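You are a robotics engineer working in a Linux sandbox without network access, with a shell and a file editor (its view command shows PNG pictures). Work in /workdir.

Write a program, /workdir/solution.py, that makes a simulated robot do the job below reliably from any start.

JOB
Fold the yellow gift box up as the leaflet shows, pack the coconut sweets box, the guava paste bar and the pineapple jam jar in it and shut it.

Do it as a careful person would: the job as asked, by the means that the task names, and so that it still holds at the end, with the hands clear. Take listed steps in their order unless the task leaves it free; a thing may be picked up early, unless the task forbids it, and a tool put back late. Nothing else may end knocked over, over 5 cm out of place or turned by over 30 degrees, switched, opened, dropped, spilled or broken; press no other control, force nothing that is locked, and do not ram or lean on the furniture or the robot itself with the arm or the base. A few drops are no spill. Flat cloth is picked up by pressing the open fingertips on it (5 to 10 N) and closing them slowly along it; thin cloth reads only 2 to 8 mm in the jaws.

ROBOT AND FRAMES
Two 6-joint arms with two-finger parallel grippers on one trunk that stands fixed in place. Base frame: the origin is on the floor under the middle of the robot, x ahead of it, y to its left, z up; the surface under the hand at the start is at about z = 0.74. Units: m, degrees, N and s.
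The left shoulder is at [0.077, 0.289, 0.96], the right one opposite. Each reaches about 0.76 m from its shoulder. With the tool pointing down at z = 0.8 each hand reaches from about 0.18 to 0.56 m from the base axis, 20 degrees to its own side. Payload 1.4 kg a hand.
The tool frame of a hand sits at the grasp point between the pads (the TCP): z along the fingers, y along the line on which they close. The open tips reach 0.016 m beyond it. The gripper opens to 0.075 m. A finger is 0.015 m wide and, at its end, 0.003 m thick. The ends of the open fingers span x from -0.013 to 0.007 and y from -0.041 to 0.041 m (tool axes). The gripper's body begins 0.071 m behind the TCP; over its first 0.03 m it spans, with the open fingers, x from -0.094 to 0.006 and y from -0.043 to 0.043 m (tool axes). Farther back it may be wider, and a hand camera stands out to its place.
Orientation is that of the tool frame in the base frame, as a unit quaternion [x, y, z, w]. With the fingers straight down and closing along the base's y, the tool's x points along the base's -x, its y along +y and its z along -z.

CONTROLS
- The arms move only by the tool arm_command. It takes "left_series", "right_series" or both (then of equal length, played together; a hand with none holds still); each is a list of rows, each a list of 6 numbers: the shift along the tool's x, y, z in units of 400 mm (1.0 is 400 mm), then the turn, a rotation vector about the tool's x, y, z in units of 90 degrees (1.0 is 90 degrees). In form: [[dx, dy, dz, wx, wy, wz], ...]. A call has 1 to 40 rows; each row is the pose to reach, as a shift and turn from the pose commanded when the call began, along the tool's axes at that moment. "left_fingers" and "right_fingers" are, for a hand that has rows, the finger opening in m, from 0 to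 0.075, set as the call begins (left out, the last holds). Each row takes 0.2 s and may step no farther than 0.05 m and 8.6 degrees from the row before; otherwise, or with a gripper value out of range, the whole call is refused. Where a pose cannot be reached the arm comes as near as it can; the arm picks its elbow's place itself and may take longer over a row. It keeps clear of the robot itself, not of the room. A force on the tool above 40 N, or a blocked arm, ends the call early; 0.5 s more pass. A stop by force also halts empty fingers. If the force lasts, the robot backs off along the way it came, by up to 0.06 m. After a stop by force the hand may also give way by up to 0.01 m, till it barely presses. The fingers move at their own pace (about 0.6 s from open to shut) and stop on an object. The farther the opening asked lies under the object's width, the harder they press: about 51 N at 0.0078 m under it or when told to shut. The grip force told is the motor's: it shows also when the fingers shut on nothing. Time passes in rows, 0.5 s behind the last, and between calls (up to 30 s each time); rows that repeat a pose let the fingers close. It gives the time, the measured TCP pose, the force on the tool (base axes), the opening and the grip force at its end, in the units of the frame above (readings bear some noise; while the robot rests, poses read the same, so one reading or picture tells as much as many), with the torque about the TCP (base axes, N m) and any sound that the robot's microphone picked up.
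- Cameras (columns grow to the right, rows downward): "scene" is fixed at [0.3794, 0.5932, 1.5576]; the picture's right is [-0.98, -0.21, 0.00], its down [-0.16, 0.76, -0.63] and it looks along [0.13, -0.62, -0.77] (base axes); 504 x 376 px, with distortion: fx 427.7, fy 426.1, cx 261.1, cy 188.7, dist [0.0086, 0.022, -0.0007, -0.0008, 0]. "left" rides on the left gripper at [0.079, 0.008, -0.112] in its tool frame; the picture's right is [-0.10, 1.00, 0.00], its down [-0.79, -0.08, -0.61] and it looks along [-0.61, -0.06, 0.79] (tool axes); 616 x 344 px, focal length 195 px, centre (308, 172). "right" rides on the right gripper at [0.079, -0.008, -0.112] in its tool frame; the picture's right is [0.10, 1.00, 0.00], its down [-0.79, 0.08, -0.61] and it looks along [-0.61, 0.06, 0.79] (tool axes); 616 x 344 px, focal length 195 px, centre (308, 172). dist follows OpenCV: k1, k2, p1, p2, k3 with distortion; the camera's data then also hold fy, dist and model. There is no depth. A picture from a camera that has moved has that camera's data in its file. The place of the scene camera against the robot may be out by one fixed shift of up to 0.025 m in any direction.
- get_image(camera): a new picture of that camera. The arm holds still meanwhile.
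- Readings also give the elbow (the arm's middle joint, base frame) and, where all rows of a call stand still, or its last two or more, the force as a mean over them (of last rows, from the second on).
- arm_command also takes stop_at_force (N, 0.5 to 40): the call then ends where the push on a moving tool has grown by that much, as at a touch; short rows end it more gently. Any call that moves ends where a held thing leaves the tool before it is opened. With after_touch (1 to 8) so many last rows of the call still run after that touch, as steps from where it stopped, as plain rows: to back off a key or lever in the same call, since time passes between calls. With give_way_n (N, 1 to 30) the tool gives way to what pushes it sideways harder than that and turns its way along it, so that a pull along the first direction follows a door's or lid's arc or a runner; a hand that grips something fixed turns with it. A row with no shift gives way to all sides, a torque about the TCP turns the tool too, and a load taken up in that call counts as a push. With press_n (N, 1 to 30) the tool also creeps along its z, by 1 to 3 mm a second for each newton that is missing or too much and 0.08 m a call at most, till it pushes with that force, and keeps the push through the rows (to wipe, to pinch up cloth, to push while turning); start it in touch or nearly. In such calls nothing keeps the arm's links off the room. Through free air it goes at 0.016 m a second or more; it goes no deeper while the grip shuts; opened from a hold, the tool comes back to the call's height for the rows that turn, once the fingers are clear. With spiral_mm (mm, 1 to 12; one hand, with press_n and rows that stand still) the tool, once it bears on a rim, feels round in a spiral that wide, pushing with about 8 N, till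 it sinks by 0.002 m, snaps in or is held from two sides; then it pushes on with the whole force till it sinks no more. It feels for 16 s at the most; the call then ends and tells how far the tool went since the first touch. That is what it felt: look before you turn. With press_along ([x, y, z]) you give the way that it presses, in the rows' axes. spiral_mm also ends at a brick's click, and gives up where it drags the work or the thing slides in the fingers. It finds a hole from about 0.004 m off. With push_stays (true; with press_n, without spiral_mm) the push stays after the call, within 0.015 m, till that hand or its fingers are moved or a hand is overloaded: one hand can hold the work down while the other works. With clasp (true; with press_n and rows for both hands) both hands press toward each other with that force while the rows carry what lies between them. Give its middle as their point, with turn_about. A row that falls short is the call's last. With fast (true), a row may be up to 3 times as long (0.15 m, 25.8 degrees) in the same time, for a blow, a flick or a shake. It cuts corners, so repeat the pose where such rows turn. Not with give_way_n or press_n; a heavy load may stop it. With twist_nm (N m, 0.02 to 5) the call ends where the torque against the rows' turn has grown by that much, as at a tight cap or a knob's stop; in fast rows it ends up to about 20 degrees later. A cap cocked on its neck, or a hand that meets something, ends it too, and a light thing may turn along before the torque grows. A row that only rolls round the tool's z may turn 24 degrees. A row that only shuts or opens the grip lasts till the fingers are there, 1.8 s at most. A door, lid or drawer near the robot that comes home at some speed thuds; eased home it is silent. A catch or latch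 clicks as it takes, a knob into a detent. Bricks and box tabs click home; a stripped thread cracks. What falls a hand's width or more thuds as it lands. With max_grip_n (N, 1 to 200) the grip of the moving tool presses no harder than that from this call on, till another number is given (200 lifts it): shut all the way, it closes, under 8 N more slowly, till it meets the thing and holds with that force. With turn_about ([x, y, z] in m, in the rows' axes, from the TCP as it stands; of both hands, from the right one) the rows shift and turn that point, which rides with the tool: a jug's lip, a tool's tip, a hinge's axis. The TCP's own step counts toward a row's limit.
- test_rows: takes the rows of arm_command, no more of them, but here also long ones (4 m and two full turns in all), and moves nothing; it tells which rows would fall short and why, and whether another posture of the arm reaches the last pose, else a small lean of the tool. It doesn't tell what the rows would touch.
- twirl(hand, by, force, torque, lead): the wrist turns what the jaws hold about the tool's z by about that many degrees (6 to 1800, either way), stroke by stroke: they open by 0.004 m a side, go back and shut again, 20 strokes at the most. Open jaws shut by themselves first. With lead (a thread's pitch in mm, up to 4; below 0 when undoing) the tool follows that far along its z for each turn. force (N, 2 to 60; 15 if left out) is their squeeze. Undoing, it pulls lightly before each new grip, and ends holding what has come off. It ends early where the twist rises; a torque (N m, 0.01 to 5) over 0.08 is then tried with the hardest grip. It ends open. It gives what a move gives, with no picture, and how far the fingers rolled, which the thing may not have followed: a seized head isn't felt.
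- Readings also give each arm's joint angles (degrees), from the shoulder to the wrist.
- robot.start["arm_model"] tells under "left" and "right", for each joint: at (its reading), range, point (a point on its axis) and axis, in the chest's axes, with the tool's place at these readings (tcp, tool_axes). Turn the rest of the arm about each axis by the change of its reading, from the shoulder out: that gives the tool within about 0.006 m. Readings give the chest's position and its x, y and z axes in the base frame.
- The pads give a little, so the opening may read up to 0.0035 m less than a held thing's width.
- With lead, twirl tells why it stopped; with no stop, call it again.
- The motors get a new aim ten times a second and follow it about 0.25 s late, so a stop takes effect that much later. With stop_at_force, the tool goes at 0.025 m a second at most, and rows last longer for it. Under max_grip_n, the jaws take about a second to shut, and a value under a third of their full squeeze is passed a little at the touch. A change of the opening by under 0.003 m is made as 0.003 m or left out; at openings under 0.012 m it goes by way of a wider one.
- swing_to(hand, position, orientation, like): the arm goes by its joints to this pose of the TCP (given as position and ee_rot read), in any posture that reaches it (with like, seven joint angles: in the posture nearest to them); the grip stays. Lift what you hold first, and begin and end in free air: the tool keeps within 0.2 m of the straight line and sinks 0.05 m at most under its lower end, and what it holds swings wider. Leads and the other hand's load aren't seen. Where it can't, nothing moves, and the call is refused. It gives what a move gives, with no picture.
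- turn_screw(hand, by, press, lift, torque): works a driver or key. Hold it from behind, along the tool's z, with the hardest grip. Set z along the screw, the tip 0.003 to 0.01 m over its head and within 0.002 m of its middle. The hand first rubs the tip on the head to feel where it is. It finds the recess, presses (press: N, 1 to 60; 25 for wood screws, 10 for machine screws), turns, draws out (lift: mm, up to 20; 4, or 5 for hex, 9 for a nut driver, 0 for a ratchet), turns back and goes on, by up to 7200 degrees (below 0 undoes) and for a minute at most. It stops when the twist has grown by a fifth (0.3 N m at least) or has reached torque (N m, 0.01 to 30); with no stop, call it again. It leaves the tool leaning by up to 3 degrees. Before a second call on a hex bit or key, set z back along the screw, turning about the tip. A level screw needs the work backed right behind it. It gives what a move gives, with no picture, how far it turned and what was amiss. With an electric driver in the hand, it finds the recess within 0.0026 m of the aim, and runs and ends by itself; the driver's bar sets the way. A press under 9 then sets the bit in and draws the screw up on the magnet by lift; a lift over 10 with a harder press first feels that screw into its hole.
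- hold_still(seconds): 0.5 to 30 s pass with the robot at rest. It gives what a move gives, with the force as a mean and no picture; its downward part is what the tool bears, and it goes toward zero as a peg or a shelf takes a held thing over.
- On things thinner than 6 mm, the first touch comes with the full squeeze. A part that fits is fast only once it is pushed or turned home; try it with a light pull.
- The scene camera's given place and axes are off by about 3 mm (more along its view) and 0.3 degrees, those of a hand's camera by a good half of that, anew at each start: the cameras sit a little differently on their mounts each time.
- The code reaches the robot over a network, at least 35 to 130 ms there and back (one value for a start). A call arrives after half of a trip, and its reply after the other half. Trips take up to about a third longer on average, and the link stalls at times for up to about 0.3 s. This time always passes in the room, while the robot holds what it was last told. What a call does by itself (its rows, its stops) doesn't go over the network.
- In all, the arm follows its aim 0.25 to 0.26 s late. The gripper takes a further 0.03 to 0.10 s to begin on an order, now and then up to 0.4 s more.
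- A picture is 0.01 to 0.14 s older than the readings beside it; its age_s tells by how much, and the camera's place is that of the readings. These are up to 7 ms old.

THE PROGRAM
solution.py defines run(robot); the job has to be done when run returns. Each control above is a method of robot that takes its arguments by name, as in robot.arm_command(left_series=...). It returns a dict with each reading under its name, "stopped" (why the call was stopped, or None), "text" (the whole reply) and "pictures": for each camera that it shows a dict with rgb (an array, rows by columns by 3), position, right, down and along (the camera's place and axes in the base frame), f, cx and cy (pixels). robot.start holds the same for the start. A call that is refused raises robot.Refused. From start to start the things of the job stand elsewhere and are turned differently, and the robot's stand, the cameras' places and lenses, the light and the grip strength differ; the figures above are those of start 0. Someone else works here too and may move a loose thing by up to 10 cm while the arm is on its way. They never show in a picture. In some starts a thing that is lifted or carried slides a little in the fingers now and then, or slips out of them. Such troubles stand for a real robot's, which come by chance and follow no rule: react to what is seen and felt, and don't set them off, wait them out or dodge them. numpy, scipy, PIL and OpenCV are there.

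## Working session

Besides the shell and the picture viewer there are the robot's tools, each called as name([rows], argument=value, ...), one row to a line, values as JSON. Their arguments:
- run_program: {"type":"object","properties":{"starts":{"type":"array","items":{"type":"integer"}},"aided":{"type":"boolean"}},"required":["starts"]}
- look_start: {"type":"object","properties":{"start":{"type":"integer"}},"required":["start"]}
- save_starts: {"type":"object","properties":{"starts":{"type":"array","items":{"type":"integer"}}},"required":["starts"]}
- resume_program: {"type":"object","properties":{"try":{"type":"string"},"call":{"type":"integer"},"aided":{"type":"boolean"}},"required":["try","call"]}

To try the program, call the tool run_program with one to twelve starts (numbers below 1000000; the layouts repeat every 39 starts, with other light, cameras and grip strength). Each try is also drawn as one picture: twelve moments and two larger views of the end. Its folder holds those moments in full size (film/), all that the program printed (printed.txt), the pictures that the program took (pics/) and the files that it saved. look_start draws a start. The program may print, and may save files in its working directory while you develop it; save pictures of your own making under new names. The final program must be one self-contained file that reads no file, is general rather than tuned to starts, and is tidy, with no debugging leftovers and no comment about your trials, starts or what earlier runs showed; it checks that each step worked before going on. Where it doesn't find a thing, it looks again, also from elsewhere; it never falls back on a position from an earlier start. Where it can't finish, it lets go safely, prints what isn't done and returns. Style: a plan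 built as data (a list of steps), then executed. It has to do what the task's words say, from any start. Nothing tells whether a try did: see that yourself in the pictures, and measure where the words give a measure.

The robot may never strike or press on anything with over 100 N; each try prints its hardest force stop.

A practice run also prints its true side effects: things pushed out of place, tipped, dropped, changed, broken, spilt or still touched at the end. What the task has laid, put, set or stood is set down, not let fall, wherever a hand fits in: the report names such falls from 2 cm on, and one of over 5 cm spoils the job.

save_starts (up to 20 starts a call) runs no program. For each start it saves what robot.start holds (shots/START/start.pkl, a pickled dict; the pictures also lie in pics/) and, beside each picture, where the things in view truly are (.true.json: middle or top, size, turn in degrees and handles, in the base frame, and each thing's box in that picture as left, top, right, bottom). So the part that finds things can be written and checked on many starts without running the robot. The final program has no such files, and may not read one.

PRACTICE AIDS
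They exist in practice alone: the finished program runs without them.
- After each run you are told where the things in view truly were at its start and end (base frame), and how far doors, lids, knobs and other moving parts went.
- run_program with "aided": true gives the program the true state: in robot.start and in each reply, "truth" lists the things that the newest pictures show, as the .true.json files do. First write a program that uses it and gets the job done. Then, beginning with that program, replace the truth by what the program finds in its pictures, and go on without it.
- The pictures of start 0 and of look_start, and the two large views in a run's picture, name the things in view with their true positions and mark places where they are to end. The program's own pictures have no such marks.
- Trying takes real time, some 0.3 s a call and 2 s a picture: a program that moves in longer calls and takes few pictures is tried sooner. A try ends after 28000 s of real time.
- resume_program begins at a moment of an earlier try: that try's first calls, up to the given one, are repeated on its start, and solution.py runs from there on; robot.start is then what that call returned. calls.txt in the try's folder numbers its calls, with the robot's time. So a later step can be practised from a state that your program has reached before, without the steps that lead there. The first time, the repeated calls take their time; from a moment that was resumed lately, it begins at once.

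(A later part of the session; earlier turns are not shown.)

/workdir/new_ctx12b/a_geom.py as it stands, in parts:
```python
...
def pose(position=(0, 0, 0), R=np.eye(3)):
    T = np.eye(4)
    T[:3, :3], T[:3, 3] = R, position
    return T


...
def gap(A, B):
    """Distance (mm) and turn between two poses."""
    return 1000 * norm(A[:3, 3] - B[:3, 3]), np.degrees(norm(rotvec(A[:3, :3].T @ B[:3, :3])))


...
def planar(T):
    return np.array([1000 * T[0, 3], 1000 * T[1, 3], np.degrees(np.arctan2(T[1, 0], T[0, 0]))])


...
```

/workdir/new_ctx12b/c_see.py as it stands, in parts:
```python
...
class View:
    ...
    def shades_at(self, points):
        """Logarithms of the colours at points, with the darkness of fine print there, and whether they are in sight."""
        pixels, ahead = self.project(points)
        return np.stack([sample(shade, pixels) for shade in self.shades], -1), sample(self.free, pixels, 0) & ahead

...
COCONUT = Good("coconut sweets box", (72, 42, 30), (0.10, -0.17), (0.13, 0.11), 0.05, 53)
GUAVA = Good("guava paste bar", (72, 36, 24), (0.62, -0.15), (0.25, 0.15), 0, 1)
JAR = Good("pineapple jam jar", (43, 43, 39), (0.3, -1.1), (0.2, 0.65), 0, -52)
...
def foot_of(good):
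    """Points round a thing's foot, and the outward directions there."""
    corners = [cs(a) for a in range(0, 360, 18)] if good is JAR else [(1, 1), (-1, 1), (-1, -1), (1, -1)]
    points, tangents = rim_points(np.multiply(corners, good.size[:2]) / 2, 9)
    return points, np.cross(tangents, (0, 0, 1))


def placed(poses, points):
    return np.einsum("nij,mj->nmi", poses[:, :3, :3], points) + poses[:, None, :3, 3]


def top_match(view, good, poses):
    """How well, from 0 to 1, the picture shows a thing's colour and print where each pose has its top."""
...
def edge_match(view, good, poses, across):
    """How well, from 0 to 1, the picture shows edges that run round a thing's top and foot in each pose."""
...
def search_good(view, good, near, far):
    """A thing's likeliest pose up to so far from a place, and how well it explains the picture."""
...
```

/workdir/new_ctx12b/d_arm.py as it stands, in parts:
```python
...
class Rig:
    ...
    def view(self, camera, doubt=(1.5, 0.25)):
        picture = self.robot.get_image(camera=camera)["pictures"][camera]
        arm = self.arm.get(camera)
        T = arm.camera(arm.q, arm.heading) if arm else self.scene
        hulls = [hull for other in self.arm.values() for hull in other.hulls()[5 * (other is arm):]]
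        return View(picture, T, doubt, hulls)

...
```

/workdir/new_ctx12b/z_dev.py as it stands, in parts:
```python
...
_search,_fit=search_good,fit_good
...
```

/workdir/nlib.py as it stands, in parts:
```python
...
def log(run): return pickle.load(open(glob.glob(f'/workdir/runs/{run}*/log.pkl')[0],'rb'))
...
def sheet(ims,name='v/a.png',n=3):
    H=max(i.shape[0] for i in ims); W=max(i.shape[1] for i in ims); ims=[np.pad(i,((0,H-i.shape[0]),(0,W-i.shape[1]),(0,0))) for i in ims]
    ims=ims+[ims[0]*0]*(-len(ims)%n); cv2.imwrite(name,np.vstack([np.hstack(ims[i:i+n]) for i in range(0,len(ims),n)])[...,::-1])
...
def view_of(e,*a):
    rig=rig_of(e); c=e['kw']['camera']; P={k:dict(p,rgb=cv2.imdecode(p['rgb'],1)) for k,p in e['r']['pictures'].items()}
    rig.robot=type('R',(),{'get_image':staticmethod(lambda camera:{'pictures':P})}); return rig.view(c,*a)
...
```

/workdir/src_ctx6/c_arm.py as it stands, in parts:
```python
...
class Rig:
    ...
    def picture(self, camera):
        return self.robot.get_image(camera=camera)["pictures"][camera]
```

```bash
cd /workdir && cat new/g_pack.py new/h_shut.py new/i_plan.py new/z_dev.py
```

```text
# ------------------------------------------------------------------ packing

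def over_box(job):
    return job.box @ poke((-45, 0, 130), 22, 0, 180)


def slot_of(job, good):
    return job.box @ shift(6, good.slot, CARD)


def is_packed(job, good, thing):
    """Whether a thing stands in the box with room left for the others and for the lid's flaps."""
    foot = 1000 * apply(inv(job.box) @ thing, foot_of(good)[0])
    return np.all(np.abs(foot[:, :2] - (5, 0)) < (52, 83)) and abs(foot[:, 1].mean() - good.slot) < 12


def find(job, good):
    """Look for a thing from above: on the board, around it and in the box. Gives its pose and the view."""
    found = []
    for vantage, near, far in ((poke((500, -205, 885), 15, 10, -90), pose((0.51, -0.21, 0.75)), 170),
                               (poke((470, -90, 895), 15, 30, -90), pose((0.48, -0.06, 0.745)), 140),
                               (over_box(job), job.box @ shift(z=CARD), 90),
                               (poke((480, -290, 895), 22, -20, -90), pose((0.51, -0.24, 0.745)), 190)):
        job.travel("right", vantage, good.size[1] + 22)
        view = job.rig.view("right")
        found.append((*search_good(view, good, near, far), view))
        if found[-1][1] > SURE:
            break
    thing, score, view = max(found, key=lambda sight: sight[1])
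    if score < LIKELY:
        raise Trouble(f"the {good.name} is nowhere to be seen")
    return thing, view


def on_good(thing, tilt=0):
    """Hand pose on a thing: leaning along it with the camera behind, so that it fits under the open lid."""
    return thing @ shift(z=11) @ pose(R=rot("x", tilt)) @ poke((8, 0, 0), 40, 0, 180)


def choose_grasp(job, good, thing):
    """The turn against a thing and the sideways tilt with which the hand best reaches it."""
    arm = job.rig.arm["right"]
    heading = planar(job.box)[2] if apply(inv(job.box), thing[:3, 3])[1] > -0.15 else 60
    turn = heading - planar(thing)[2]
    turn = turn if good is JAR else 180 * np.round(turn / 180)
    options = [(turn + flip + skew, tilt) for flip in (0, 180) for skew in (0, -6, 6) for tilt in range(-16, 17, 4)]
    options.sort(key=lambda o: abs(o[1]) + 1.3 * abs((o[0] - turn + 90) % 180 - 90) + abs(o[0] - turn) / 20)
    for turn, tilt in options:
        if all(arm.reach(shift(z=z) @ on_good(thing @ pose(R=rot("z", turn)), tilt), arm.q0)[1] > 7 for z in (0, 60)):
            return pose(R=rot("z", turn)), tilt
    raise Trouble(f"the {good.name} is out of reach")


def is_held(job, good):
    return abs(job.rig.arm["right"].width - good.size[1]) <= 5


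def move_good(job, good, path, **options):
    job.move("right", path, load=good.size[1] - 5, **options)
    if not is_held(job, good):
        raise Trouble(f"the {good.name} is not held in the fingers")


def pick_up(job, good, thing, above):
    """Take a thing by its sides, after a second look from close by, and tell where it stood."""
    turn, tilt = choose_grasp(job, good, thing)
    job.travel("right", shift(-15, 0, 95) @ on_good(thing @ turn, tilt))
    job.move("right", shift(z=60) @ on_good(thing @ turn, tilt), hold=3)
    close = job.rig.view("right")
    (thing, score), (other, rival) = fit_tipped([above, close], good, thing), search_good(close, good, thing, 40)
    if score < LIKELY or gap(thing, other)[0] > 12 and rival > score + 0.1:
        raise Trouble(f"the {good.name} is no longer in its place")
    job.move("right", shift(z=abs(tilt) / 5) @ on_good(thing @ turn, tilt), step=12, hold=2)
    job.stay("right", opening=0, hold=8, max_grip_n=22)
    move_good(job, good, shift(z=8) @ job.rig.arm["right"].goal, push=(0, 0, 0.8), step=2, hold=3)
    return thing


def bring_to_slot(job, good, outside):
    """Carry a held thing low to the box, lift it over the right wall and lower it into its place."""
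    def carry(*spots, **options):
        move_good(job, good, [on_good(T) for T in spots], **options)

    move_good(job, good, (shift(-15, 0, 37) if outside else shift(z=4)) @ job.rig.arm["right"].goal, step=15, hold=2)
    if outside:
        carry(job.box @ shift(-20, -165, 52), hold=3)
        job.look()
        carry(job.box @ shift(-15, -140, 76), job.box @ shift(-12, -52, 76), job.box @ shift(-5, -52, 45), step=18)
        carry(job.box @ shift(0, -52, 18), step=12, hold=0)
    carry(shift(z=12) @ slot_of(job, good), step=18)
    carry(slot_of(job, good), push=(0, 0, -1), step=6, hold=2)


def set_down(job, good):
    """Lower a thing that is still held until it meets what lies under it."""
    arm = job.rig.arm["right"]
    arm.goal = arm.pose()
    while is_held(job, good) and arm.pose()[2, 3] < arm.goal[2, 3] + 0.008:
        job.move("right", shift(z=-6) @ arm.goal, push=NO_PUSH, hold=2)


def pack(job, good):
    """Fetch a thing, set it down in the box and see that it stands in its place."""
    thing = pick_up(job, good, *find(job, good))
    try:
        bring_to_slot(job, good, apply(inv(job.box), thing[:3, 3])[1] < -0.1)
    except Trouble:
        set_down(job, good)
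        raise
    job.stay("right", opening=good.size[1] + 8, push=NO_PUSH, hold=2)
    job.move("right", [slot_of(job, good) @ poke(at, 40, 0, 180) for at in ((3, 0, 40), (-20, 0, 90))] + [over_box(job)], step=15, hold=3)
    job.look()
    thing, score = search_good(job.rig.view("right"), good, slot_of(job, good), 30)
    if score < LIKELY or not is_packed(job, good, thing):
        raise Trouble(f"the {good.name} is not in its place in the box")


# ------------------------------------------------------------------ shutting

def fold_tuck(job):
    """Pinch the tuck flap and roll it toward the front."""
    def at(angle, tilt=0, r=34):
        return job.crease("tuck") @ jaws(angle, r, -28, -28, -1, 0, angle + tilt)

    job.approach("right", lambda: at(job.angle["tuck"] + 5, 20, 72), 34)
    start, back = job.angle["tuck"] + 5, job.box[:3, 0]
    job.move("right", at(start, 10), step=12)
    job.shut_on_card("right")
    job.angle["lid"] = 3
    job.move("right", [at(a) for a in np.linspace(start, 88, 6)[1:3]], push=back * 1.8)
    job.move("right", [at(a) for a in np.linspace(start, 88, 6)[3:]], push=back * 2.2, hold=2)
    job.rig.wait(15)
    job.move("right", [at(70), at(55)], push=NO_PUSH)
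    job.stay("right", opening=26, hold=2)
    job.move("right", at(55, r=75), step=15)
    job.angle["tuck"] = 52
    job.look("tuck")


def on_lid(lid, r):
    """Point on the lid's outer face, in the box."""
    return np.array([57.5, 10, 53.4]) + r * way(90 + lid) + CARD / 2 * way(lid)


def on_tuck(lid, tuck, off=0):
    return on_lid(lid, 108.5) - CARD / 2 * way(lid) + 29 * way(90 + lid + tuck) + (CARD / 2 + off) * way(lid + tuck)


def straddle(job, near, far, lean=None, opening=None):
    """Hand pose and opening with one fingertip at a point and the other at, or toward, a point farther back."""
    span = far - near
    lean = np.degrees(np.arctan2(span[2], span[0])) if lean is None else lean
    opening = opening or norm(span)
    fingers = rot(way(lean), -np.interp(lean, (-24, 30), (22, 0))) @ way(lean - 90)
    return job.box @ aim(near, fingers, (0, 1, 0), -opening / 2), opening


def moment(angle, rest):
    """What a crease takes to be bent to an angle (N mm)."""
    return min((3.7 if rest > 20 else 8) * (angle - rest) + 20, 130 + 0.5 * angle)


def shut_lid(job):
    """Squeeze the tuck flap against the lid, and swing both down till the flap is inside the front wall."""
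    def wide(lid, tuck, lean=-24, off=0):
        return straddle(job, on_tuck(lid, tuck, off), on_lid(lid, 82.5), lean, 44)[0]

    job.approach("left", lambda: wide(job.angle["lid"], job.angle["tuck"], -5, 40), 44)
    start, rest, turn = job.angle["lid"], job.angle["tuck"], job.box[:3, :3]
    job.move("left", wide(start, rest, off=12))
    for lid, tuck in ((start, rest), (start + 3, max(rest, 70)), (start + 5, 88), (start + 5, 103)):
        lever = 29 * way(90 + lid + tuck)
        levers = np.array([lever, lever + 108.5 * way(90 + lid)])
        u, z = np.linalg.solve(np.c_[-levers[:, 2], levers[:, 0]], [moment(tuck, rest), moment(lid, start)])
        job.move("left", wide(lid, tuck), push=turn @ (u, 0, z), step=8)
    for lid, tuck, along in ((14, 112, 7), (14, 126, 8), (14, 140, 8), (30, 140, 4.5), (45, 140, 3), (60, 140, 2), (72, 140, 1.5)):
        swing = (lid > 14) * moment(lid, start) / 130
        lid = max(lid, start + 8)
        job.move("left", *straddle(job, on_tuck(lid, tuck), on_lid(lid, 82.5)),
                 turn @ (-along * way(90 + lid) - swing * way(lid)), step=8, max_grip_n=30)
        if job.rig.arm["left"].lag() > 22:
            job.move("left", *straddle(job, on_tuck(14, 126), on_lid(14, 82.5)), NO_PUSH, step=8)
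            job.move("left", [wide(14, 103), wide(14, 80, off=12), wide(14, 50, -5, 40)], 44, step=8)
            raise Trouble("the lid is caught on its way")
    for u, z, lid, force in ((-40, 58, 75, 2), (-50, 60, 75, 2.2), (-62, 63, 76, 2.4), (-75, 66, 77, 2.6), (-79, 62, 84, 3.5),
                             (-80, 56, 91, 5), (-80, 56, 91, 9)):
        job.move("left", *straddle(job, np.array([u, 10, z]), on_lid(lid, 82.5)), (0, 0, -force), step=6)
    job.rig.wait(5)
    job.move("left", shift(z=70) @ job.rig.arm["left"].goal, push=NO_PUSH)
    job.angle.update(lid=89, tuck=90)
    job.park("left")
    job.look("lid")


def press_lid(job):
    """Press on the lid near its front edge with the fingertips."""
    def at(height):
        return job.box @ poke((-35, 0, height), 20, 0, 180)

    job.approach("right", lambda: at(125), 0)
    job.move("right", at(70))
    job.move("right", at(53), push=(0, 0, -8), step=4, hold=5)
    job.move("right", at(125), push=NO_PUSH)
    job.park("right")
    job.look("lid")


# ------------------------------------------------------------------ the plan

# A step's action runs with the box at a place; grip brings it there and, if held is set, holds it meanwhile.
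# The step is done once its creases stand at least at the given angles.
Step = namedtuple("Step", "text action arguments grip place held creases tries", defaults=((), None, None, True, {}, 3))
HELD_LEFT = dict(grip=FRONT["left"], place=place(435, 212, 5))
HELD_RIGHT = dict(grip=FRONT["right"], place=place(450, 155, 5))
PACKING = dict(place=place(410, 110, 32), held=False, tries=6)

PLAN = [
    Step("measure the arms", measure_arms),
    Step("start the front wall's crease", start_front, creases={"front": 28}),
    Step("raise the front wall", raise_front, creases={"front": 40}),
    Step("raise the back wall", raise_back, (), TURNING, place(378, 255, -90), creases={"back": 83}),
    Step("turn the box toward the robot", Job.release, (), TURNING, place(445, 195, -5)),
    *[Step(f"fold the {ear} in", fold_flap, (ear,), **hold, creases={ear: 55})
      for side, hold in (("right", HELD_LEFT), ("left", HELD_RIGHT)) for ear in (side + " back ear", side + " front ear")],
    Step("raise the left wall", raise_side, ("left",), **HELD_RIGHT, creases={"left outer": 25}),
    Step("lock the left wall", lock_side, ("left",), **HELD_RIGHT),
    Step("raise the right wall", raise_side, ("right",), **HELD_LEFT, creases={"right outer": 25}),
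    Step("lock the right wall", lock_side, ("right",), **HELD_LEFT),
    Step("pack the coconut sweets box", pack, (COCONUT,), FRONT["left"], **PACKING),
    Step("pack the guava paste bar", pack, (GUAVA,), SIDE, **PACKING),
    Step("pack the pineapple jam jar", pack, (JAR,), SIDE, **PACKING),
    Step("turn the box back", Job.release, (), SIDE, place(400, 30, 0)),
    Step("fold the right wing in", fold_flap, ("right wing",), LID["left"], place(400, 30, 0), creases={"right wing": 78}),
    Step("fold the left wing in", fold_flap, ("left wing",), LID["right"], place(400, 30, 0), creases={"left wing": 78}),
    Step("fold the tuck flap", fold_tuck, (), SIDE, place(430, 120, -10), creases={"tuck": 38}),
    Step("shut the lid", shut_lid, (), SIDE, place(415, 125, 45), False, {"lid": 78, "tuck": 38}),
    Step("press the lid home", press_lid, creases={"lid": 84}),
]


def prepare(job, step):
    if step.grip and (step.held or np.any(np.greater(gap(job.box, step.place), (25, 8)))):
        job.hold(step.grip, step.place)
    if not step.held:
        job.clear()


def check(job, step):
    for name, least in step.creases.items():
        if job.angle[name] < least:
            raise Trouble(f"the {name} crease stands at only {job.angle[name]:.0f} degrees")


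def attempt(job, step):
    """Try a step once, and tell whether it is done. After a trouble, let go and see how far it has come."""
    try:
        prepare(job, step)
        step.action(job, *step.arguments)
        check(job, step)
        return True
    except Trouble as trouble:
        print(f"{step.text}: {trouble}")
    job.withdraw()
    if step.creases:
        with suppress(Trouble):
            job.look(*step.creases)
            check(job, step)
            return True
    return False


def run(robot):
    job = Job(robot)
    for k, step in enumerate(PLAN):
        if not any(attempt(job, step) for _ in range(step.tries)):
            print("Not done:", "; ".join(step.text for step in PLAN[k:]))
            return
    job.withdraw()
    print("The box is folded, packed and shut.")
# ---- development aids
import pickle, time
NAMES={'front':'front wall','back':'back wall','lid':'lid','tuck':'tuck flap'}
for _w in HANDS: NAMES.update({_w+' front ear':_w+' front ear',_w+' back ear':_w+' back ear',_w+' outer':_w+' outer wall',_w+' top':_w+' wall top',_w+' inner':_w+' inner wall',_w+' wing':_w+' lid wing'})
def short(k): return k if ' ' not in k else k[0].upper()+''.join(w[0] for w in k.split()[1:])
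def true_angles(things):
    T={t['name']:t for t in things or []}; return {k:T['yellow gift box '+v]['now'] for k,v in NAMES.items() if 'yellow gift box '+v in T}
def true_box(things):
    T={t['name']:t for t in things or []}; P=[];Q=[]
    known={'front wall':(-56.5,0),'back wall':(56.5,0),'left outer wall':(0,98.2),'right outer wall':(0,-98.2)}
    for n,p in known.items():
        if 'yellow gift box '+n in T: P.append(p); Q.append(T['yellow gift box '+n]['pivot'][:2])
    if 'yellow gift box' in T: P.append((0,0)); Q.append(T['yellow gift box']['centre'][:2])
    if len(P)<2: return None
    P=np.array(P)@[1,1j];Q=np.array(Q)@[1,1j]*1000
    a=np.angle(np.sum((Q-Q.mean())*np.conj(P-P.mean()))); t=Q.mean()-P.mean()*np.exp(1j*a)
    return place(t.real,t.imag,np.degrees(a))
import sys
DETAIL=[]
def both(*a): note(*a); print(*a)
def note(*a): DETAIL.append(' '.join(map(str,a)))
np.set_printoptions(precision=2, suppress=True, linewidth=200)
class Spy:
    def __init__(s,robot): s.robot=robot; s.start=robot.start; s.Refused=robot.Refused; s.log=[]; s.n=0; s.truth=robot.start.get('truth'); s.job=None; s.marks={}; s.step=''; s.t=0
    def __getattr__(s,name):
        def call(**kw):
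            r=getattr(s.robot,name)(**kw); s.n+=1; s.truth=r.get('truth',s.truth); s.t=r.get('t',s.t)
            f=sys._getframe(1); where=[]
            while f: where+=[(f.f_code.co_name,f.f_lineno)]; f=f.f_back
            where=[w for w in where if w[0] not in('call','follow','move','stay','<listcomp>','<genexpr>','view','wait')]; where=where[:[w[0] for w in where].index('attempt')] if 'attempt' in [w[0] for w in where] else where[:1]
            J=s.job; e=dict(n=s.n,name=name,step=s.step,where=where,r=dict(r),kw={k:v for k,v in kw.items() if not k.endswith('series')})
            if 'pictures' in r: e['r']['pictures']={c:dict(p,rgb=cv2.imencode('.png',p['rgb'])[1]) for c,p in r['pictures'].items()}
            if J: e.update(gauge=getattr(J,'gauge',np.eye(4)),box=J.box,angle=dict(J.angle),loose=set(J.loose),grip=J.grip and tuple(J.grip),scene=J.rig.scene,arm={h:dict(goal=a.goal,errors=a.errors.copy(),heading=a.heading,q=a.q,push=a.push,width=a.width,mount=a.mount) for h,a in J.rig.arm.items()})
            s.log.append(e)
            if r.get('stopped') or 'out of reach' in r['text']: note('  !',s.n,(r['stopped'] or 'reach')[:50],where[-1:])
            return r
        return call
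    def save(s): open('detail.txt','w').write('\n'.join(DETAIL)+'\n'); pickle.dump(s.log,open('log.pkl','wb')); pickle.dump(s.marks,open('marks.pkl','wb'))
def angles_text(A,names=None): return ' '.join('%s%.0f'%(short(k),v) for k,v in A.items() if (abs(v)>1.5 if names is None else k in names))
GRIPS=lambda: [*FRONT.values(),TURNING,SIDE,*LID.values()]
class Dev(Job):
    def look(s,*changed):
        spy=s.rig.robot
        if type(spy.robot).__name__=='Mock': s.loose.update(changed); s.angle['front']=max(s.angle['front'],41*('front' in changed)); return
        Job.look(s,*changed); B=true_box(spy.truth); A=true_angles(spy.truth)
        if B is not None:
            s.gauge=getattr(s,'gauge',np.eye(4)); d=planar(s.box)-planar(s.gauge@B); bad={k:s.angle[k]-v for k,v in A.items() if abs(s.angle[k]-v)>(5 if k in('front','back','lid','tuck') else 25 if k not in changed else 18)}
            if norm(d[:2])>6 or abs(d[2])>2 or bad: note('  look',spy.n,d.round(),angles_text(bad))
_search,_fit=search_good,fit_good
def _report(kind,good,T,score):
    J=SPY[0].job; J.gauge=getattr(J,'gauge',np.eye(4)); t=[t for t in SPY[0].truth or [] if t['name']==good.name]
    d=np.r_[1000*(T[:3,3]-apply(J.gauge,t[0]['centre']))+(0,0,good.size[2]/2),0 if good is JAR else (planar(T)[2]-t[0]['yaw']+90)%180-90].round().astype(int).tolist() if t else None
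    if score<.6 or d and norm(d[:2])>7: note('  ',kind,SPY[0].n,good.name[:4],'%.2f'%score,d)
def search_good(view,good,near,far):
    if SPY and type(SPY[0].robot).__name__=='Mock': return (near if far<=40 else SPY[0].robot.good(good.name)),1
    r=_search(view,good,near,far)
    if SPY and far!=40: _report('search',good,*r)
    return r
def fit_good(views,good,T):
    if SPY and type(SPY[0].robot).__name__=='Mock': return T,1
    r=_fit(views,good,T)
    if SPY and len(views)>1: _report('fit',good,*r)
    return r
SPY=[]
def freeze(J): return pickle.dumps(dict(job={k:(tuple(v) if k=='grip' and v else v) for k,v in J.__dict__.items() if k!='rig'},rig={k:v for k,v in J.rig.__dict__.items() if k not in('robot','reply','arm')},arm={h:dict(a.__dict__) for h,a in J.rig.arm.items()}))
def thaw(spy,blob):
    S=pickle.loads(blob); J=Dev.__new__(Dev); J.__dict__.update(S['job']); J.rig=rig=Rig.__new__(Rig); rig.__dict__.update(S['rig'],robot=spy,reply=spy.start,arm={})
    if J.grip: J.grip=next((g for g in GRIPS() if tuple(g)[:2]+tuple(g)[3:6]==J.grip[:2]+J.grip[3:6]),None) or Grip(*J.grip)
    for h,d in S['arm'].items(): rig.arm[h]=Arm.__new__(Arm); rig.arm[h].__dict__.update(d)
    return J
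def dev_run(robot,last=99,run=None,first=0,attempts=None,at=None):
    spy=Spy(robot); SPY.append(spy)
    if run: spy.n,blob=pickle.load(open(f'/workdir/runs/{run}/marks.pkl','rb'))[first]; J=thaw(spy,blob)
    else: J=Dev(spy)
    if at:
        e=next(e for e in pickle.load(open(f'/workdir/runs/{run}/log.pkl','rb')) if e['n']==at); J.box,J.angle,J.loose,J.grip=e['box'],e['angle'],e['loose'],None; spy.n=at; spy.job=J; J.rig.clicks=0
        for h,a in J.rig.arm.items(): a.read(spy.start); a.heading=e['arm'][h]['heading']
        J.rig.resync(HANDS)
    spy.job=J
    try:
        for k,step in list(enumerate(PLAN))[first:last+1]:
            spy.step=k; spy.marks[k]=(spy.n,freeze(J)); before=true_angles(spy.truth)
            for _ in range(attempts or step.tries):
                ok=attempt(J,step); B=true_box(spy.truth); A=true_angles(spy.truth)
                if k==0 and B is not None: J.gauge=J.box@inv(B); note('gauge',planar(J.box)-planar(B),J.edge)
                (note if ok else both)(k,'ok' if ok else 'FAIL','n%d t%d'%(spy.n,spy.t),'' if B is None else '(%d,%d,%d)'%tuple(planar(B)),angles_text(A,[n for n in A if abs(A[n]-before.get(n,A[n]))>2 or n in step.creases]))
                if ok: break
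            else: return
            spy.marks[k+1]=(spy.n,freeze(J))
        if last==99: J.withdraw(); print('END',spy.n,spy.t,'lid est %.1f'%J.angle['lid'])
    finally: spy.save()
```

```bash
cd /workdir && ls runs/104_start231 runs/104_start231/film && cat runs/104_start231/detail.txt | tail -30 && echo ---- && cat runs/104_start235/detail.txt | tail -40
```

```text
runs/104_start231:
calls.txt
detail.txt
film
film.png
log.pkl
marks.pkl
pics
printed.txt
solution.py

runs/104_start231/film:
00_0s.png
01_92s.png
02_170s.png
03_326s.png
04_479s.png
05_561s.png
06_612s.png
07_699s.png
08_799s.png
09_865s.png
10_917s.png
11_932s.png
0 ok n41 t70  
1 ok n85 t132  
2 ok n108 t160  
3 ok n159 t256  
4 ok n176 t280  
5 ok n204 t320  
6 ok n220 t342  
7 ok n252 t391  
8 ok n268 t413  
9 ok n283 t433  
10 ok n321 t487  
11 ok n351 t526  
12 ok n378 t560  
13 ok n411 t611  
14 ok n435 t648  
15 ok n459 t683  
16 ok n475 t705  
17 ok n500 t746  
18 ok n528 t799  
19 ok n560 t856  
  ! 583 stopped in row 1 (left hand): the held thing left  [('shut_lid', 1421)]
20 ok n601 t916  
  ! 607 stopped in row 5 (right hand): the force on the to [('press_lid', 1444)]
21 ok n614 t931  
----
0 ok n41 t72  
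1 ok n85 t135  
2 ok n108 t167  
3 ok n159 t265  
4 ok n176 t291  
5 ok n204 t332  
6 ok n220 t356  
7 ok n252 t406  
8 ok n268 t429  
9 ok n283 t450  
  ! 321 stopped in row 3 (left hand): the held thing left  [('lock_side', 1228)]
10 ok n341 t536  
11 ok n371 t577  
  ! 386 stopped in row 3 (right hand): the held thing left [('lock_side', 1228)]
12 ok n403 t620  
   search 415 coco 0.32 None
   search 417 coco 0.08 None
   search 419 coco 0.10 None
   search 421 coco 0.29 None
13 FAIL n424 t661  
   search 426 coco 0.35 None
   search 428 coco 0.08 None
   search 430 coco 0.10 None
   search 432 coco 0.29 None
13 ok n454 t716  
14 ok n478 t756  
15 ok n502 t795  
16 ok n518 t818  
17 ok n558 t891  
18 ok n587 t944  
19 ok n619 t1002  
20 ok n658 t1064  
21 ok n669 t1078  
```

```bash
cd /workdir && cat ul.py lu.py nlib.py | head -120
```

```text
"""unaided trace: python3 ul.py RUN lo hi hand"""
from nlib import *
L=log(sys.argv[1]); lo,hi=map(int,sys.argv[2:4]); h=sys.argv[4]
for e in L:
    if lo<=e['n']<=hi:
        w='%s:%d'%e['where'][-1] if e['where'] else ''
        if e['name']=='get_image':
            if e['kw']['camera']=='left': print(e['n'],w,'look; box',planar(e['box']).round(),angles_text(e['angle'],['lid','tuck','left wing','right wing']))
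            continue
        rig=rig_of(e); a=rig.arm[h]; a.read(e['r']); B=inv(e['box']); p=apply(B@a.pose(),TIP)*1000; g=apply(B@a.goal,TIP)*1000
        print(e['n'],e['name'][:5],w,'tip',p.round().astype(int),'goal',g.round().astype(int),'w%.1f/%s f%.0f'%(a.width,'%.0f'%(1000*e['kw'][h+'_fingers']) if h+'_fingers' in e['kw'] else '-',e['r'][h+'_grip_force']),(e['r']['stopped'] or '')[11:60])
"""python3 lu.py RUN n1,n2: show the pictures of the looks that begin at calls n with the estimate made from them"""
from nlib import *
L={e['n']:e for e in log(sys.argv[1])}; ims=[]
for n in map(int,sys.argv[2].split(',')):
    after=L.get(n+3,L[n]); 
    for k in (n,n+1,n+2):
        v=view_of(L[k]); ims.append(overlay(v,after['box'],after['angle'],1,str(k)) if len(sys.argv)<4 else v.picture['rgb'])
sheet(ims)
"""offline helpers for the new sources"""
import glob,sys,os,json,pickle,time
for _f in sorted(glob.glob('/workdir/new/*.py')): exec(compile(open(_f).read(),_f,'exec'))
np.set_printoptions(precision=2, suppress=True, linewidth=200)
def start(s): return pickle.load(open(f'/workdir/shots/{s}/start.pkl','rb'))
def log(run): return pickle.load(open(glob.glob(f'/workdir/runs/{run}*/log.pkl')[0],'rb'))
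def things(s,cam='scene'): return json.load(open(glob.glob(f'/workdir/shots/{s}/pics/*{cam}.true.json')[0]))['things']
def sheet(ims,name='v/a.png',n=3):
    H=max(i.shape[0] for i in ims); W=max(i.shape[1] for i in ims); ims=[np.pad(i,((0,H-i.shape[0]),(0,W-i.shape[1]),(0,0))) for i in ims]
    ims=ims+[ims[0]*0]*(-len(ims)%n); cv2.imwrite(name,np.vstack([np.hstack(ims[i:i+n]) for i in range(0,len(ims),n)])[...,::-1])
def overlay(view,box,angle,k=1,text=''):
    im=cv2.resize(view.picture['rgb'],None,fx=k,fy=k,interpolation=cv2.INTER_AREA if k<1 else cv2.INTER_CUBIC)
    px,ah=view.project(rims(box,angle)[1])
    for p in (px[ah]+.5)*k-.5:
        if 0<=p[0]<im.shape[1]-1 and 0<=p[1]<im.shape[0]-1: im[int(p[1]+.5),int(p[0]+.5)]=(0,0,255)
    cv2.putText(im,text,(4,14),0,.45,(255,0,255),1); return im
_S7=start(7)
def rig_of(e):
    rig=Rig.__new__(Rig); rig.arm={h:Arm(_S7,h) for h in HANDS}; rig.scene=e['scene']
    for h,d in e['arm'].items(): rig.arm[h].__dict__.update(d); rig.arm[h].errors=np.r_[d['errors'],0,0,0][:17]
    return rig
def view_of(e,*a):
    rig=rig_of(e); c=e['kw']['camera']; P={k:dict(p,rgb=cv2.imdecode(p['rgb'],1)) for k,p in e['r']['pictures'].items()}
    rig.robot=type('R',(),{'get_image':staticmethod(lambda camera:{'pictures':P})}); return rig.view(c,*a)
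def truth_of(e): return true_box(e['r']['truth']),true_angles(e['r']['truth'])
```

```bash
cd /workdir && cat > x1.py <<'E'
from nlib import *
L={e['n']:e for e in log('104_start235')}
ims=[]
for n in (415,417,419,421):
    v=view_of(L[n]); ims.append(cv2.resize(v.picture['rgb'],None,fx=1.3,fy=1.3))
sheet(ims,n=2)
E
python3 x1.py
```

```text
(no output)
```

View /workdir/v/a.png

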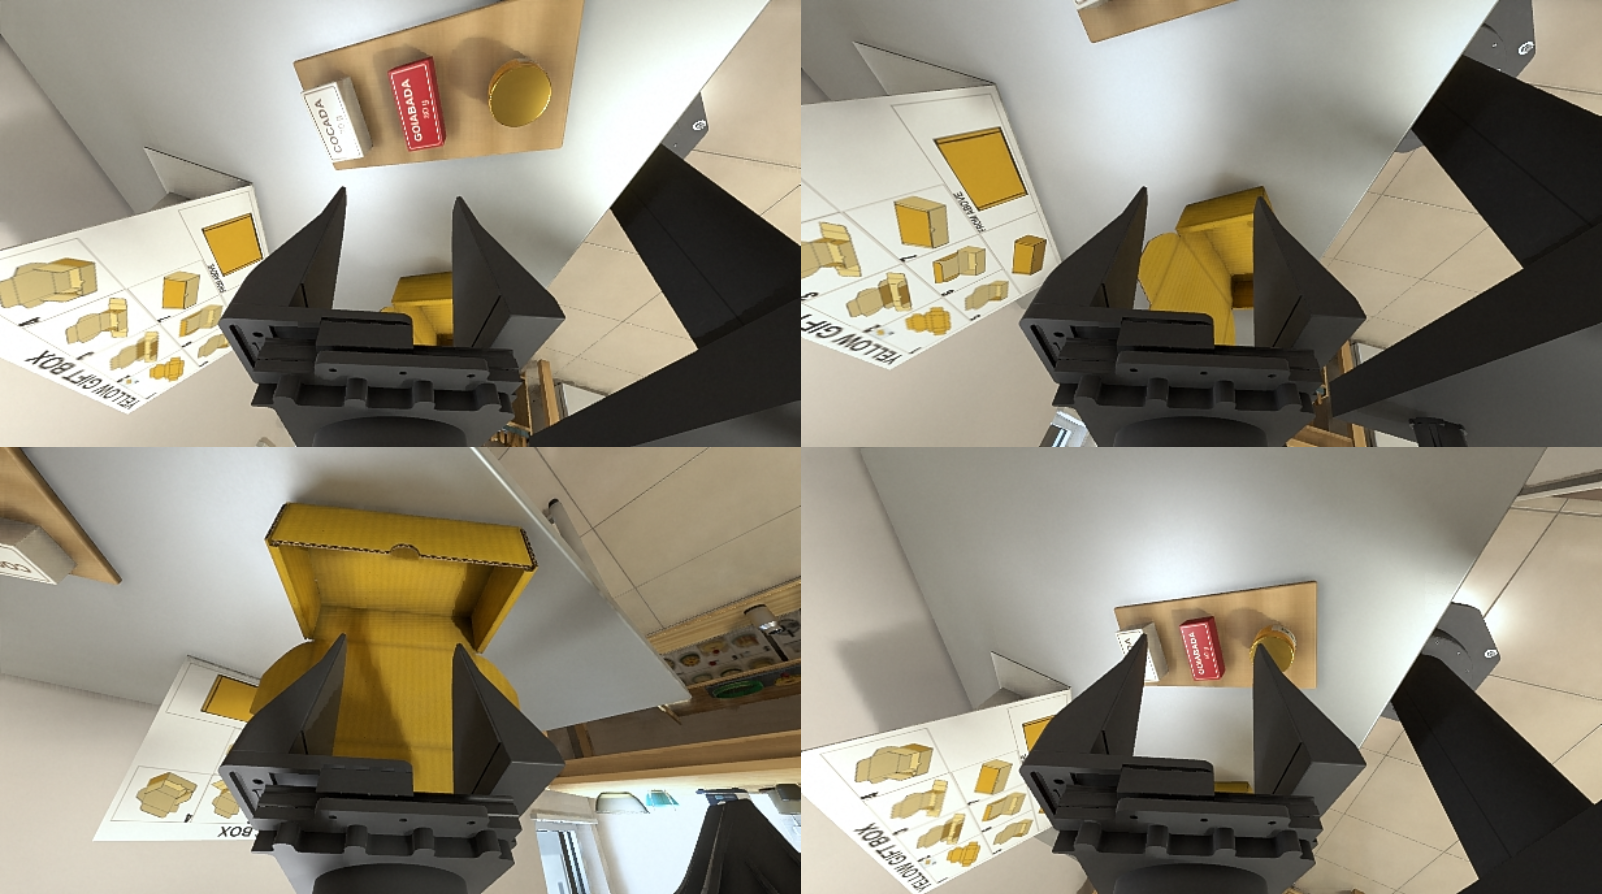

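```bash
cd /workdir && cat > x2.py <<'E'
from nlib import *
def parts(view,good,T):
    poses=T[None]; foot=foot_of(good)[0]
    shades,seen=view.shades_at(placed(poses,np.r_[0.8*foot[::2],0.4*foot[::2]]+(0,0,good.size[2]/1000)))
    col=(shades[...,:3:2]-shades[...,1:2])[0]
    colour=np.exp(-0.5*np.sum(((col-good.colour)/good.spread)**2,-1))*seen[0]
    ink=np.mean(colour*np.minimum(shades[0,:,3],.2))
    return 'col %s val %.0f cm %.2f rawink %.3f ink %.3f top %.2f edge %.2f'%(np.median(col,0).round(2),np.exp(np.median(shades[0,:,1])),colour.mean(),np.minimum(shades[0,:,3],.2).mean(),ink,top_match(view,good,poses)[0],edge_match(view,good,poses,1.5)[0])
import pickle
out={}
for d in sorted(glob.glob('runs/0[89]*/log.pkl')+glob.glob('runs/104*/log.pkl')):
    run=d.split('/')[1]
    if int(run[:3])<82: continue
    L=log(run)
    for step,good in ((13,COCONUT),(14,GUAVA),(15,JAR)):
        es=[e for e in L if e['step']==step and e['name']=='get_image' and e['where'] and e['where'][0][0]=='find']
        if not es: continue
        out[run,good.name]=es[0]
        if good is COCONUT:
            v=view_of(es[0]); T,s=_search(v,good,pose((0.51,-0.21,0.75)),170)
            print(run,'%.2f'%s,planar(T).round(),parts(v,good,T))
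pickle.dump(out,open('finds.pkl','wb'))
E
time python3 x2.py
```

```text
Traceback (most recent call last):
  File "/workdir/x2.py", line 20, in <module>
    v=view_of(es[0]); T,s=_search(v,good,pose((0.51,-0.21,0.75)),170)
                          ^^^^^^^
NameError: name '_search' is not defined

real	0m0.765s
user	0m0.859s
sys	0m0.108s
```

```bash
cd /workdir && sed -i 's/_search(/search_good(/' x2.py && time python3 x2.py
```

```text
082_start117 0.54 [ 558. -166.  120.] col [ 0.07 -0.13] val 204 cm 0.85 rawink 0.043 ink 0.039 top 0.78 edge 0.70
082_start118 0.64 [ 597. -202.  111.] col [ 0.09 -0.16] val 212 cm 0.94 rawink 0.041 ink 0.041 top 0.82 edge 0.79
082_start155 0.86 [ 590. -184.  107.] col [ 0.05 -0.12] val 176 cm 0.81 rawink 0.066 ink 0.057 top 1.00 edge 0.86
083_start120 0.70 [ 597. -184.   95.] col [ 0.09 -0.17] val 200 cm 0.94 rawink 0.052 ink 0.050 top 1.00 edge 0.70
083_start121 0.73 [ 617. -250.   79.] col [ 0.07 -0.16] val 238 cm 0.91 rawink 0.051 ink 0.049 top 0.98 edge 0.74
083_start122 0.76 [ 560. -194.  104.] col [ 0.06 -0.15] val 241 cm 0.81 rawink 0.049 ink 0.043 top 0.87 edge 0.88
083_start126 0.64 [ 588. -184.  111.] col [ 0.07 -0.12] val 187 cm 0.85 rawink 0.044 ink 0.039 top 0.78 edge 0.82
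086_start125 0.53 [ 574. -250.   76.] col [ 0.02 -0.11] val 250 cm 0.66 rawink 0.055 ink 0.042 top 0.76 edge 0.69
086_start15 0.96 [ 574. -222.   82.] col [ 0.09 -0.17] val 228 cm 0.95 rawink 0.059 ink 0.056 top 1.00 edge 0.96
086_start16 0.72 [ 600. -182.  123.] col [ 0.06 -0.12] val 179 cm 0.85 rawink 0.054 ink 0.050 top 1.00 edge 0.72
086_start17 0.82 [ 611. -204.   85.] col [ 0.06 -0.15] val 208 cm 0.93 rawink 0.064 ink 0.062 top 1.00 edge 0.82
086_start29 0.76 [ 592. -213.   86.] col [ 0.04 -0.1 ] val 240 cm 0.68 rawink 0.053 ink 0.046 top 0.86 edge 0.88
087_start200 0.71 [ 557. -194.  104.] col [ 0.02 -0.15] val 245 cm 0.75 rawink 0.063 ink 0.051 top 1.00 edge 0.71
087_start201 0.67 [ 567. -212.  102.] col [ 0.11 -0.15] val 233 cm 0.92 rawink 0.040 ink 0.037 top 0.75 edge 0.89
087_start202 0.81 [ 591. -190.   92.] col [ 0.09 -0.14] val 211 cm 0.90 rawink 0.050 ink 0.048 top 0.97 edge 0.83
087_start203 0.77 [ 574. -256.   75.] col [ 0.07 -0.14] val 231 cm 0.88 rawink 0.047 ink 0.044 top 0.87 edge 0.88
087_start204 0.63 [ 587. -187.  111.] col [ 0.12 -0.17] val 216 cm 0.94 rawink 0.040 ink 0.038 top 0.76 edge 0.83
087_start205 0.76 [ 615. -220.   94.] col [ 0.08 -0.14] val 201 cm 0.96 rawink 0.053 ink 0.052 top 1.00 edge 0.76
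089_start206 0.55 [ 612. -137.  124.] col [ 0.08 -0.15] val 200 cm 0.82 rawink 0.076 ink 0.051 top 1.00 edge 0.55
089_start207 0.77 [ 576. -218.   91.] col [ 0.09 -0.18] val 210 cm 0.97 rawink 0.055 ink 0.053 top 1.00 edge 0.77
089_start208 0.76 [ 601. -186.   98.] col [ 0.05 -0.13] val 238 cm 0.77 rawink 0.051 ink 0.047 top 0.94 edge 0.81
089_start209 0.77 [ 613. -256.   73.] col [ 0.09 -0.15] val 166 cm 0.97 rawink 0.080 ink 0.078 top 1.00 edge 0.77
089_start210 0.61 [ 574. -216.   82.] col [ 0.02 -0.1 ] val 246 cm 0.65 rawink 0.055 ink 0.044 top 0.79 edge 0.77
089_start211 0.44 [ 601. -180.  122.] col [ 0.01 -0.11] val 254 cm 0.62 rawink 0.046 ink 0.036 top 0.63 edge 0.70
089_start212 0.75 [ 614. -200.   86.] col [ 0.08 -0.16] val 173 cm 0.97 rawink 0.089 ink 0.084 top 1.00 edge 0.75
095_start213 0.97 [ 562. -246.   73.] col [ 0.08 -0.15] val 208 cm 0.96 rawink 0.072 ink 0.069 top 1.00 edge 0.97
095_start214 0.62 [ 612. -261.   68.] col [ 0.09 -0.16] val 223 cm 0.88 rawink 0.054 ink 0.053 top 1.00 edge 0.62
095_start215 0.73 [ 581. -199.  118.] col [ 0.06 -0.12] val 207 cm 0.84 rawink 0.054 ink 0.047 top 0.94 edge 0.77
095_start216 0.54 [ 573. -227.   89.] col [ 0.06 -0.15] val 218 cm 0.88 rawink 0.054 ink 0.046 top 0.92 edge 0.58
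095_start217 0.83 [ 599. -214.  104.] col [ 0.1  -0.15] val 170 cm 0.94 rawink 0.059 ink 0.058 top 1.00 edge 0.83
095_start218 0.89 [ 593. -216.   86.] col [ 0.09 -0.17] val 205 cm 0.96 rawink 0.062 ink 0.059 top 1.00 edge 0.89
095_start219 0.50 [ 566. -183.  116.] col [ 0.07 -0.14] val 188 cm 0.89 rawink 0.036 ink 0.033 top 0.67 edge 0.75
095_start220 0.79 [ 611. -236.   75.] col [ 0.1  -0.15] val 187 cm 0.98 rawink 0.058 ink 0.057 top 1.00 edge 0.79
096_start221 0.68 [ 591. -184.   97.] col [ 0.09 -0.15] val 226 cm 0.86 rawink 0.051 ink 0.050 top 0.99 edge 0.69
096_start222 0.57 [ 589. -168.  122.] col [ 0.05 -0.13] val 219 cm 0.84 rawink 0.048 ink 0.043 top 0.86 edge 0.66
096_start223 0.86 [ 590. -199.  110.] col [ 0.11 -0.14] val 198 cm 0.92 rawink 0.052 ink 0.049 top 0.99 edge 0.87
096_start224 0.50 [ 590. -210.   85.] col [ 0.01 -0.08] val 258 cm 0.57 rawink 0.054 ink 0.044 top 0.72 edge 0.70
096_start225 0.52 [ 573. -196.   97.] col [ 0.03 -0.15] val 246 cm 0.76 rawink 0.043 ink 0.036 top 0.73 edge 0.72
096_start226 0.81 [ 615. -233.   78.] col [ 0.06 -0.17] val 184 cm 0.94 rawink 0.092 ink 0.087 top 1.00 edge 0.81
096_start228 0.74 [ 608. -189.  110.] col [ 0.07 -0.11] val 200 cm 0.81 rawink 0.055 ink 0.049 top 0.97 edge 0.77
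096_start229 0.84 [ 610. -223.   90.] col [ 0.07 -0.15] val 183 cm 0.96 rawink 0.070 ink 0.068 top 1.00 edge 0.84
096_start230 0.67 [ 617. -186.  118.] col [ 0.1  -0.17] val 195 cm 0.99 rawink 0.049 ink 0.048 top 0.97 edge 0.69
097_start224 0.61 [ 588. -210.   85.] col [ 0.02 -0.09] val 253 cm 0.62 rawink 0.058 ink 0.050 top 0.86 edge 0.70
098_start224 0.64 [ 590. -211.   86.] col [ 0.04 -0.11] val 249 cm 0.64 rawink 0.056 ink 0.049 top 0.87 edge 0.74
099_start224 0.63 [ 590. -210.   84.] col [ 0.03 -0.1 ] val 252 cm 0.64 rawink 0.056 ink 0.050 top 0.88 edge 0.72
104_start231 0.80 [ 573. -260.   68.] col [ 0.1  -0.13] val 208 cm 0.87 rawink 0.056 ink 0.051 top 1.00 edge 0.80
104_start232 0.84 [ 615. -224.   94.] col [ 0.09 -0.16] val 217 cm 0.99 rawink 0.071 ink 0.070 top 1.00 edge 0.84
104_start233 0.48 [ 588. -180.  107.] col [ 0.07 -0.15] val 243 cm 0.78 rawink 0.041 ink 0.039 top 0.79 edge 0.61
104_start234 0.60 [ 560. -166.  120.] col [ 0.08 -0.15] val 196 cm 0.93 rawink 0.045 ink 0.043 top 0.86 edge 0.69
104_start235 0.33 [ 600. -220.  104.] col [ 0.02 -0.06] val 212 cm 0.49 rawink 0.067 ink 0.039 top 0.58 edge 0.57
104_start236 0.67 [ 561. -166.  116.] col [ 0.04 -0.17] val 227 cm 0.84 rawink 0.053 ink 0.048 top 0.95 edge 0.70
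104_start237 0.84 [ 598. -193.   94.] col [ 0.13 -0.16] val 191 cm 0.94 rawink 0.057 ink 0.053 top 1.00 edge 0.84
104_start238 0.79 [ 619. -250.   80.] col [ 0.11 -0.19] val 194 cm 0.96 rawink 0.074 ink 0.070 top 1.00 edge 0.79
104_start239 0.52 [ 556. -190.  101.] col [ 0.02 -0.11] val 183 cm 0.65 rawink 0.068 ink 0.048 top 0.86 edge 0.60
104_start240 0.60 [ 567. -215.  102.] col [ 0.07 -0.14] val 225 cm 0.90 rawink 0.036 ink 0.033 top 0.68 edge 0.89
real	0m55.260s
user	0m52.644s
sys	0m2.613s
```

```bash
cd /workdir && nproc && cat > x3.py <<'E'
from nlib import *
from multiprocessing import Pool
F=pickle.load(open('finds.pkl','rb'))
def parts(view,good,T):
    poses=T[None]; foot=foot_of(good)[0]
    shades,seen=view.shades_at(placed(poses,np.r_[0.8*foot[::2],0.4*foot[::2]]+(0,0,good.size[2]/1000)))
    col=(shades[...,:3:2]-shades[...,1:2])[0]
    return np.r_[np.median(col,0),np.exp(np.median(shades[0,:,1])),top_match(view,good,poses)[0],edge_match(view,good,poses,1.5)[0]]
def work(key):
    good={g.name:g for g in (COCONUT,GUAVA,JAR)}[key[1]]
    v=view_of(F[key]); T,s=search_good(v,good,pose((0.51,-0.21,0.75)),170)
    # colour of the gripper's body
    body=np.log(v.rgb[290:335,230:390].reshape(-1,3).mean(0)+8)
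    return key,T,s,parts(v,good,T),body[::2]-body[1]
with Pool(4) as p: R=p.map(work,list(F))
pickle.dump(R,open('finds2.pkl','wb'))
for g in (COCONUT,GUAVA,JAR):
    rs=sorted([r for r in R if r[0][1]==g.name],key=lambda r:r[2]); P=np.array([r[3] for r in rs]); B=np.array([r[4] for r in rs])
    print(g.name,len(rs),'mean',P.mean(0),'std',P.std(0),'body',B.mean(0),B.std(0),'std rel',(P[:,:2]-B).std(0))
    for r in rs[:6]: print('  ',r[0][0],'%.2f'%r[2],r[3],r[4])
E
time python3 x3.py
```

```text
2
coconut sweets box 55 mean [  0.07  -0.14 213.65   0.9    0.76] std [ 0.03  0.03 24.6   0.12  0.09] body [ 0.06 -0.12] [0.03 0.03] std rel [0.03 0.03]
   104_start235 0.33 [  0.02  -0.06 211.99   0.58   0.57] [ 0.02 -0.06]
   089_start211 0.44 [  0.01  -0.11 254.11   0.63   0.7 ] [ 0.02 -0.12]
   104_start233 0.48 [  0.07  -0.15 242.66   0.79   0.61] [ 0.08 -0.11]
   095_start219 0.50 [  0.07  -0.14 188.25   0.67   0.75] [ 0.04 -0.11]
   096_start224 0.50 [  0.01  -0.08 257.64   0.72   0.7 ] [ 0.08 -0.1 ]
   104_start239 0.52 [  0.02  -0.11 183.28   0.86   0.6 ] [-0.   -0.07]
guava paste bar 52 mean [ 0.64 -0.14 98.7   0.93  0.83] std [ 0.06  0.02 16.34  0.05  0.03] body [ 0.06 -0.12] [0.03 0.03] std rel [0.07 0.02]
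   104_start235 0.66 [  0.62  -0.03 104.12   0.79   0.83] [ 0.02 -0.05]
   104_start240 0.69 [ 0.73 -0.16 98.56  0.86  0.81] [ 0.07 -0.13]
   104_start239 0.69 [ 0.69 -0.11 80.68  0.87  0.8 ] [-0.   -0.07]
   096_start225 0.70 [ 0.73 -0.15 91.75  0.91  0.77] [ 0.01 -0.11]
   096_start221 0.71 [ 0.62 -0.15 96.69  1.    0.71] [ 0.04 -0.07]
   086_start125 0.71 [  0.67  -0.12 101.89   0.87   0.81] [ 0.05 -0.11]
pineapple jam jar 51 mean [ 0.25 -0.91 98.17  1.    0.76] std [ 0.03  0.04 16.37  0.01  0.04] body [ 0.06 -0.12] [0.03 0.03] std rel [0.02 0.02]
   104_start233 0.66 [  0.26  -0.86 115.56   1.     0.66] [ 0.08 -0.1 ]
   087_start205 0.69 [ 0.25 -0.9  89.25  1.    0.69] [ 0.05 -0.09]
   082_start118 0.70 [ 0.26 -0.92 97.75  1.    0.7 ] [ 0.07 -0.13]
   104_start232 0.70 [ 0.27 -0.92 88.88  1.    0.7 ] [ 0.07 -0.13]
   095_start215 0.71 [ 0.25 -0.94 86.05  1.    0.71] [ 0.05 -0.13]
   104_start238 0.72 [ 0.29 -0.98 81.34  1.    0.72] [ 0.09 -0.16]
real	1m8.285s
user	2m9.037s
sys	0m5.281s
```

```bash
cd /workdir && cat > x4.py <<'E'
from nlib import *
from multiprocessing import Pool
F=pickle.load(open('finds.pkl','rb'))
G=[COCONUT,COCONUT._replace(colour=(0.07,-0.13),spread=(0.13,0.12)),COCONUT._replace(colour=(0.06,-0.13),spread=(0.15,0.14),ink=0.045)]
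def work(key):
    v=view_of(F[key]); return key,[search_good(v,g,pose((0.51,-0.21,0.75)),170) for g in G]
keys=[k for k in F if k[1]!=JAR.name and k[0][:3] in('104','096','089','095')]
with Pool(2) as p: R=p.map(work,keys)
for name in (COCONUT.name,GUAVA.name):
    S=np.array([[f[1] for f in r[1]] for r in R if r[0][1]==name]); print(name,len(S)); print(np.sort(S,0)[[0,1,2,3,len(S)//2,-4,-3,-2,-1]].T)
for r in R:
    if r[0][1]==COCONUT.name and max(gap(r[1][0][0],f[0])[0] for f in r[1])>5: print(r[0][0],[(planar(f[0]).round(),round(f[1],2)) for f in r[1]])
E
time python3 x4.py
```

```text
coconut sweets box 34
[[0.33 0.44 0.48 0.5  0.73 0.84 0.86 0.89 0.97]
 [0.44 0.52 0.53 0.54 0.77 0.84 0.85 0.89 0.97]
 [0.5  0.55 0.58 0.6  0.78 0.84 0.87 0.89 0.97]]
guava paste bar 33
[[0.07 0.07 0.08 0.08 0.14 0.21 0.22 0.23 0.32]
 [0.07 0.08 0.08 0.08 0.14 0.23 0.24 0.25 0.32]
 [0.08 0.09 0.1  0.1  0.16 0.26 0.28 0.28 0.34]]
089_start210 [(array([ 574., -216.,   82.]), np.float64(0.61)), (array([ 575., -217.,   81.]), np.float64(0.8)), (array([ 576., -222.,   84.]), np.float64(0.82))]
095_start214 [(array([ 612., -261.,   68.]), np.float64(0.62)), (array([ 614., -259.,   70.]), np.float64(0.62)), (array([ 613., -260.,   69.]), np.float64(0.62))]
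095_start216 [(array([ 573., -227.,   89.]), np.float64(0.54)), (array([ 578., -225.,   89.]), np.float64(0.54)), (array([ 573., -228.,   89.]), np.float64(0.58))]
096_start224 [(array([ 590., -210.,   85.]), np.float64(0.5)), (array([ 590., -210.,   85.]), np.float64(0.71)), (array([ 590., -214.,   86.]), np.float64(0.71))]
104_start231 [(array([ 573., -260.,   68.]), np.float64(0.8)), (array([ 576., -258.,   69.]), np.float64(0.82)), (array([ 576., -258.,   70.]), np.float64(0.84))]
104_start235 [(array([ 600., -220.,  104.]), np.float64(0.33)), (array([ 595., -200.,  111.]), np.float64(0.53)), (array([ 595., -198.,  112.]), np.float64(0.77))]
104_start239 [(array([ 556., -190.,  101.]), np.float64(0.52)), (array([ 560., -195.,  105.]), np.float64(0.68)), (array([ 561., -194.,  105.]), np.float64(0.79))]
real	1m56.460s
user	3m28.881s
sys	0m6.298s
```

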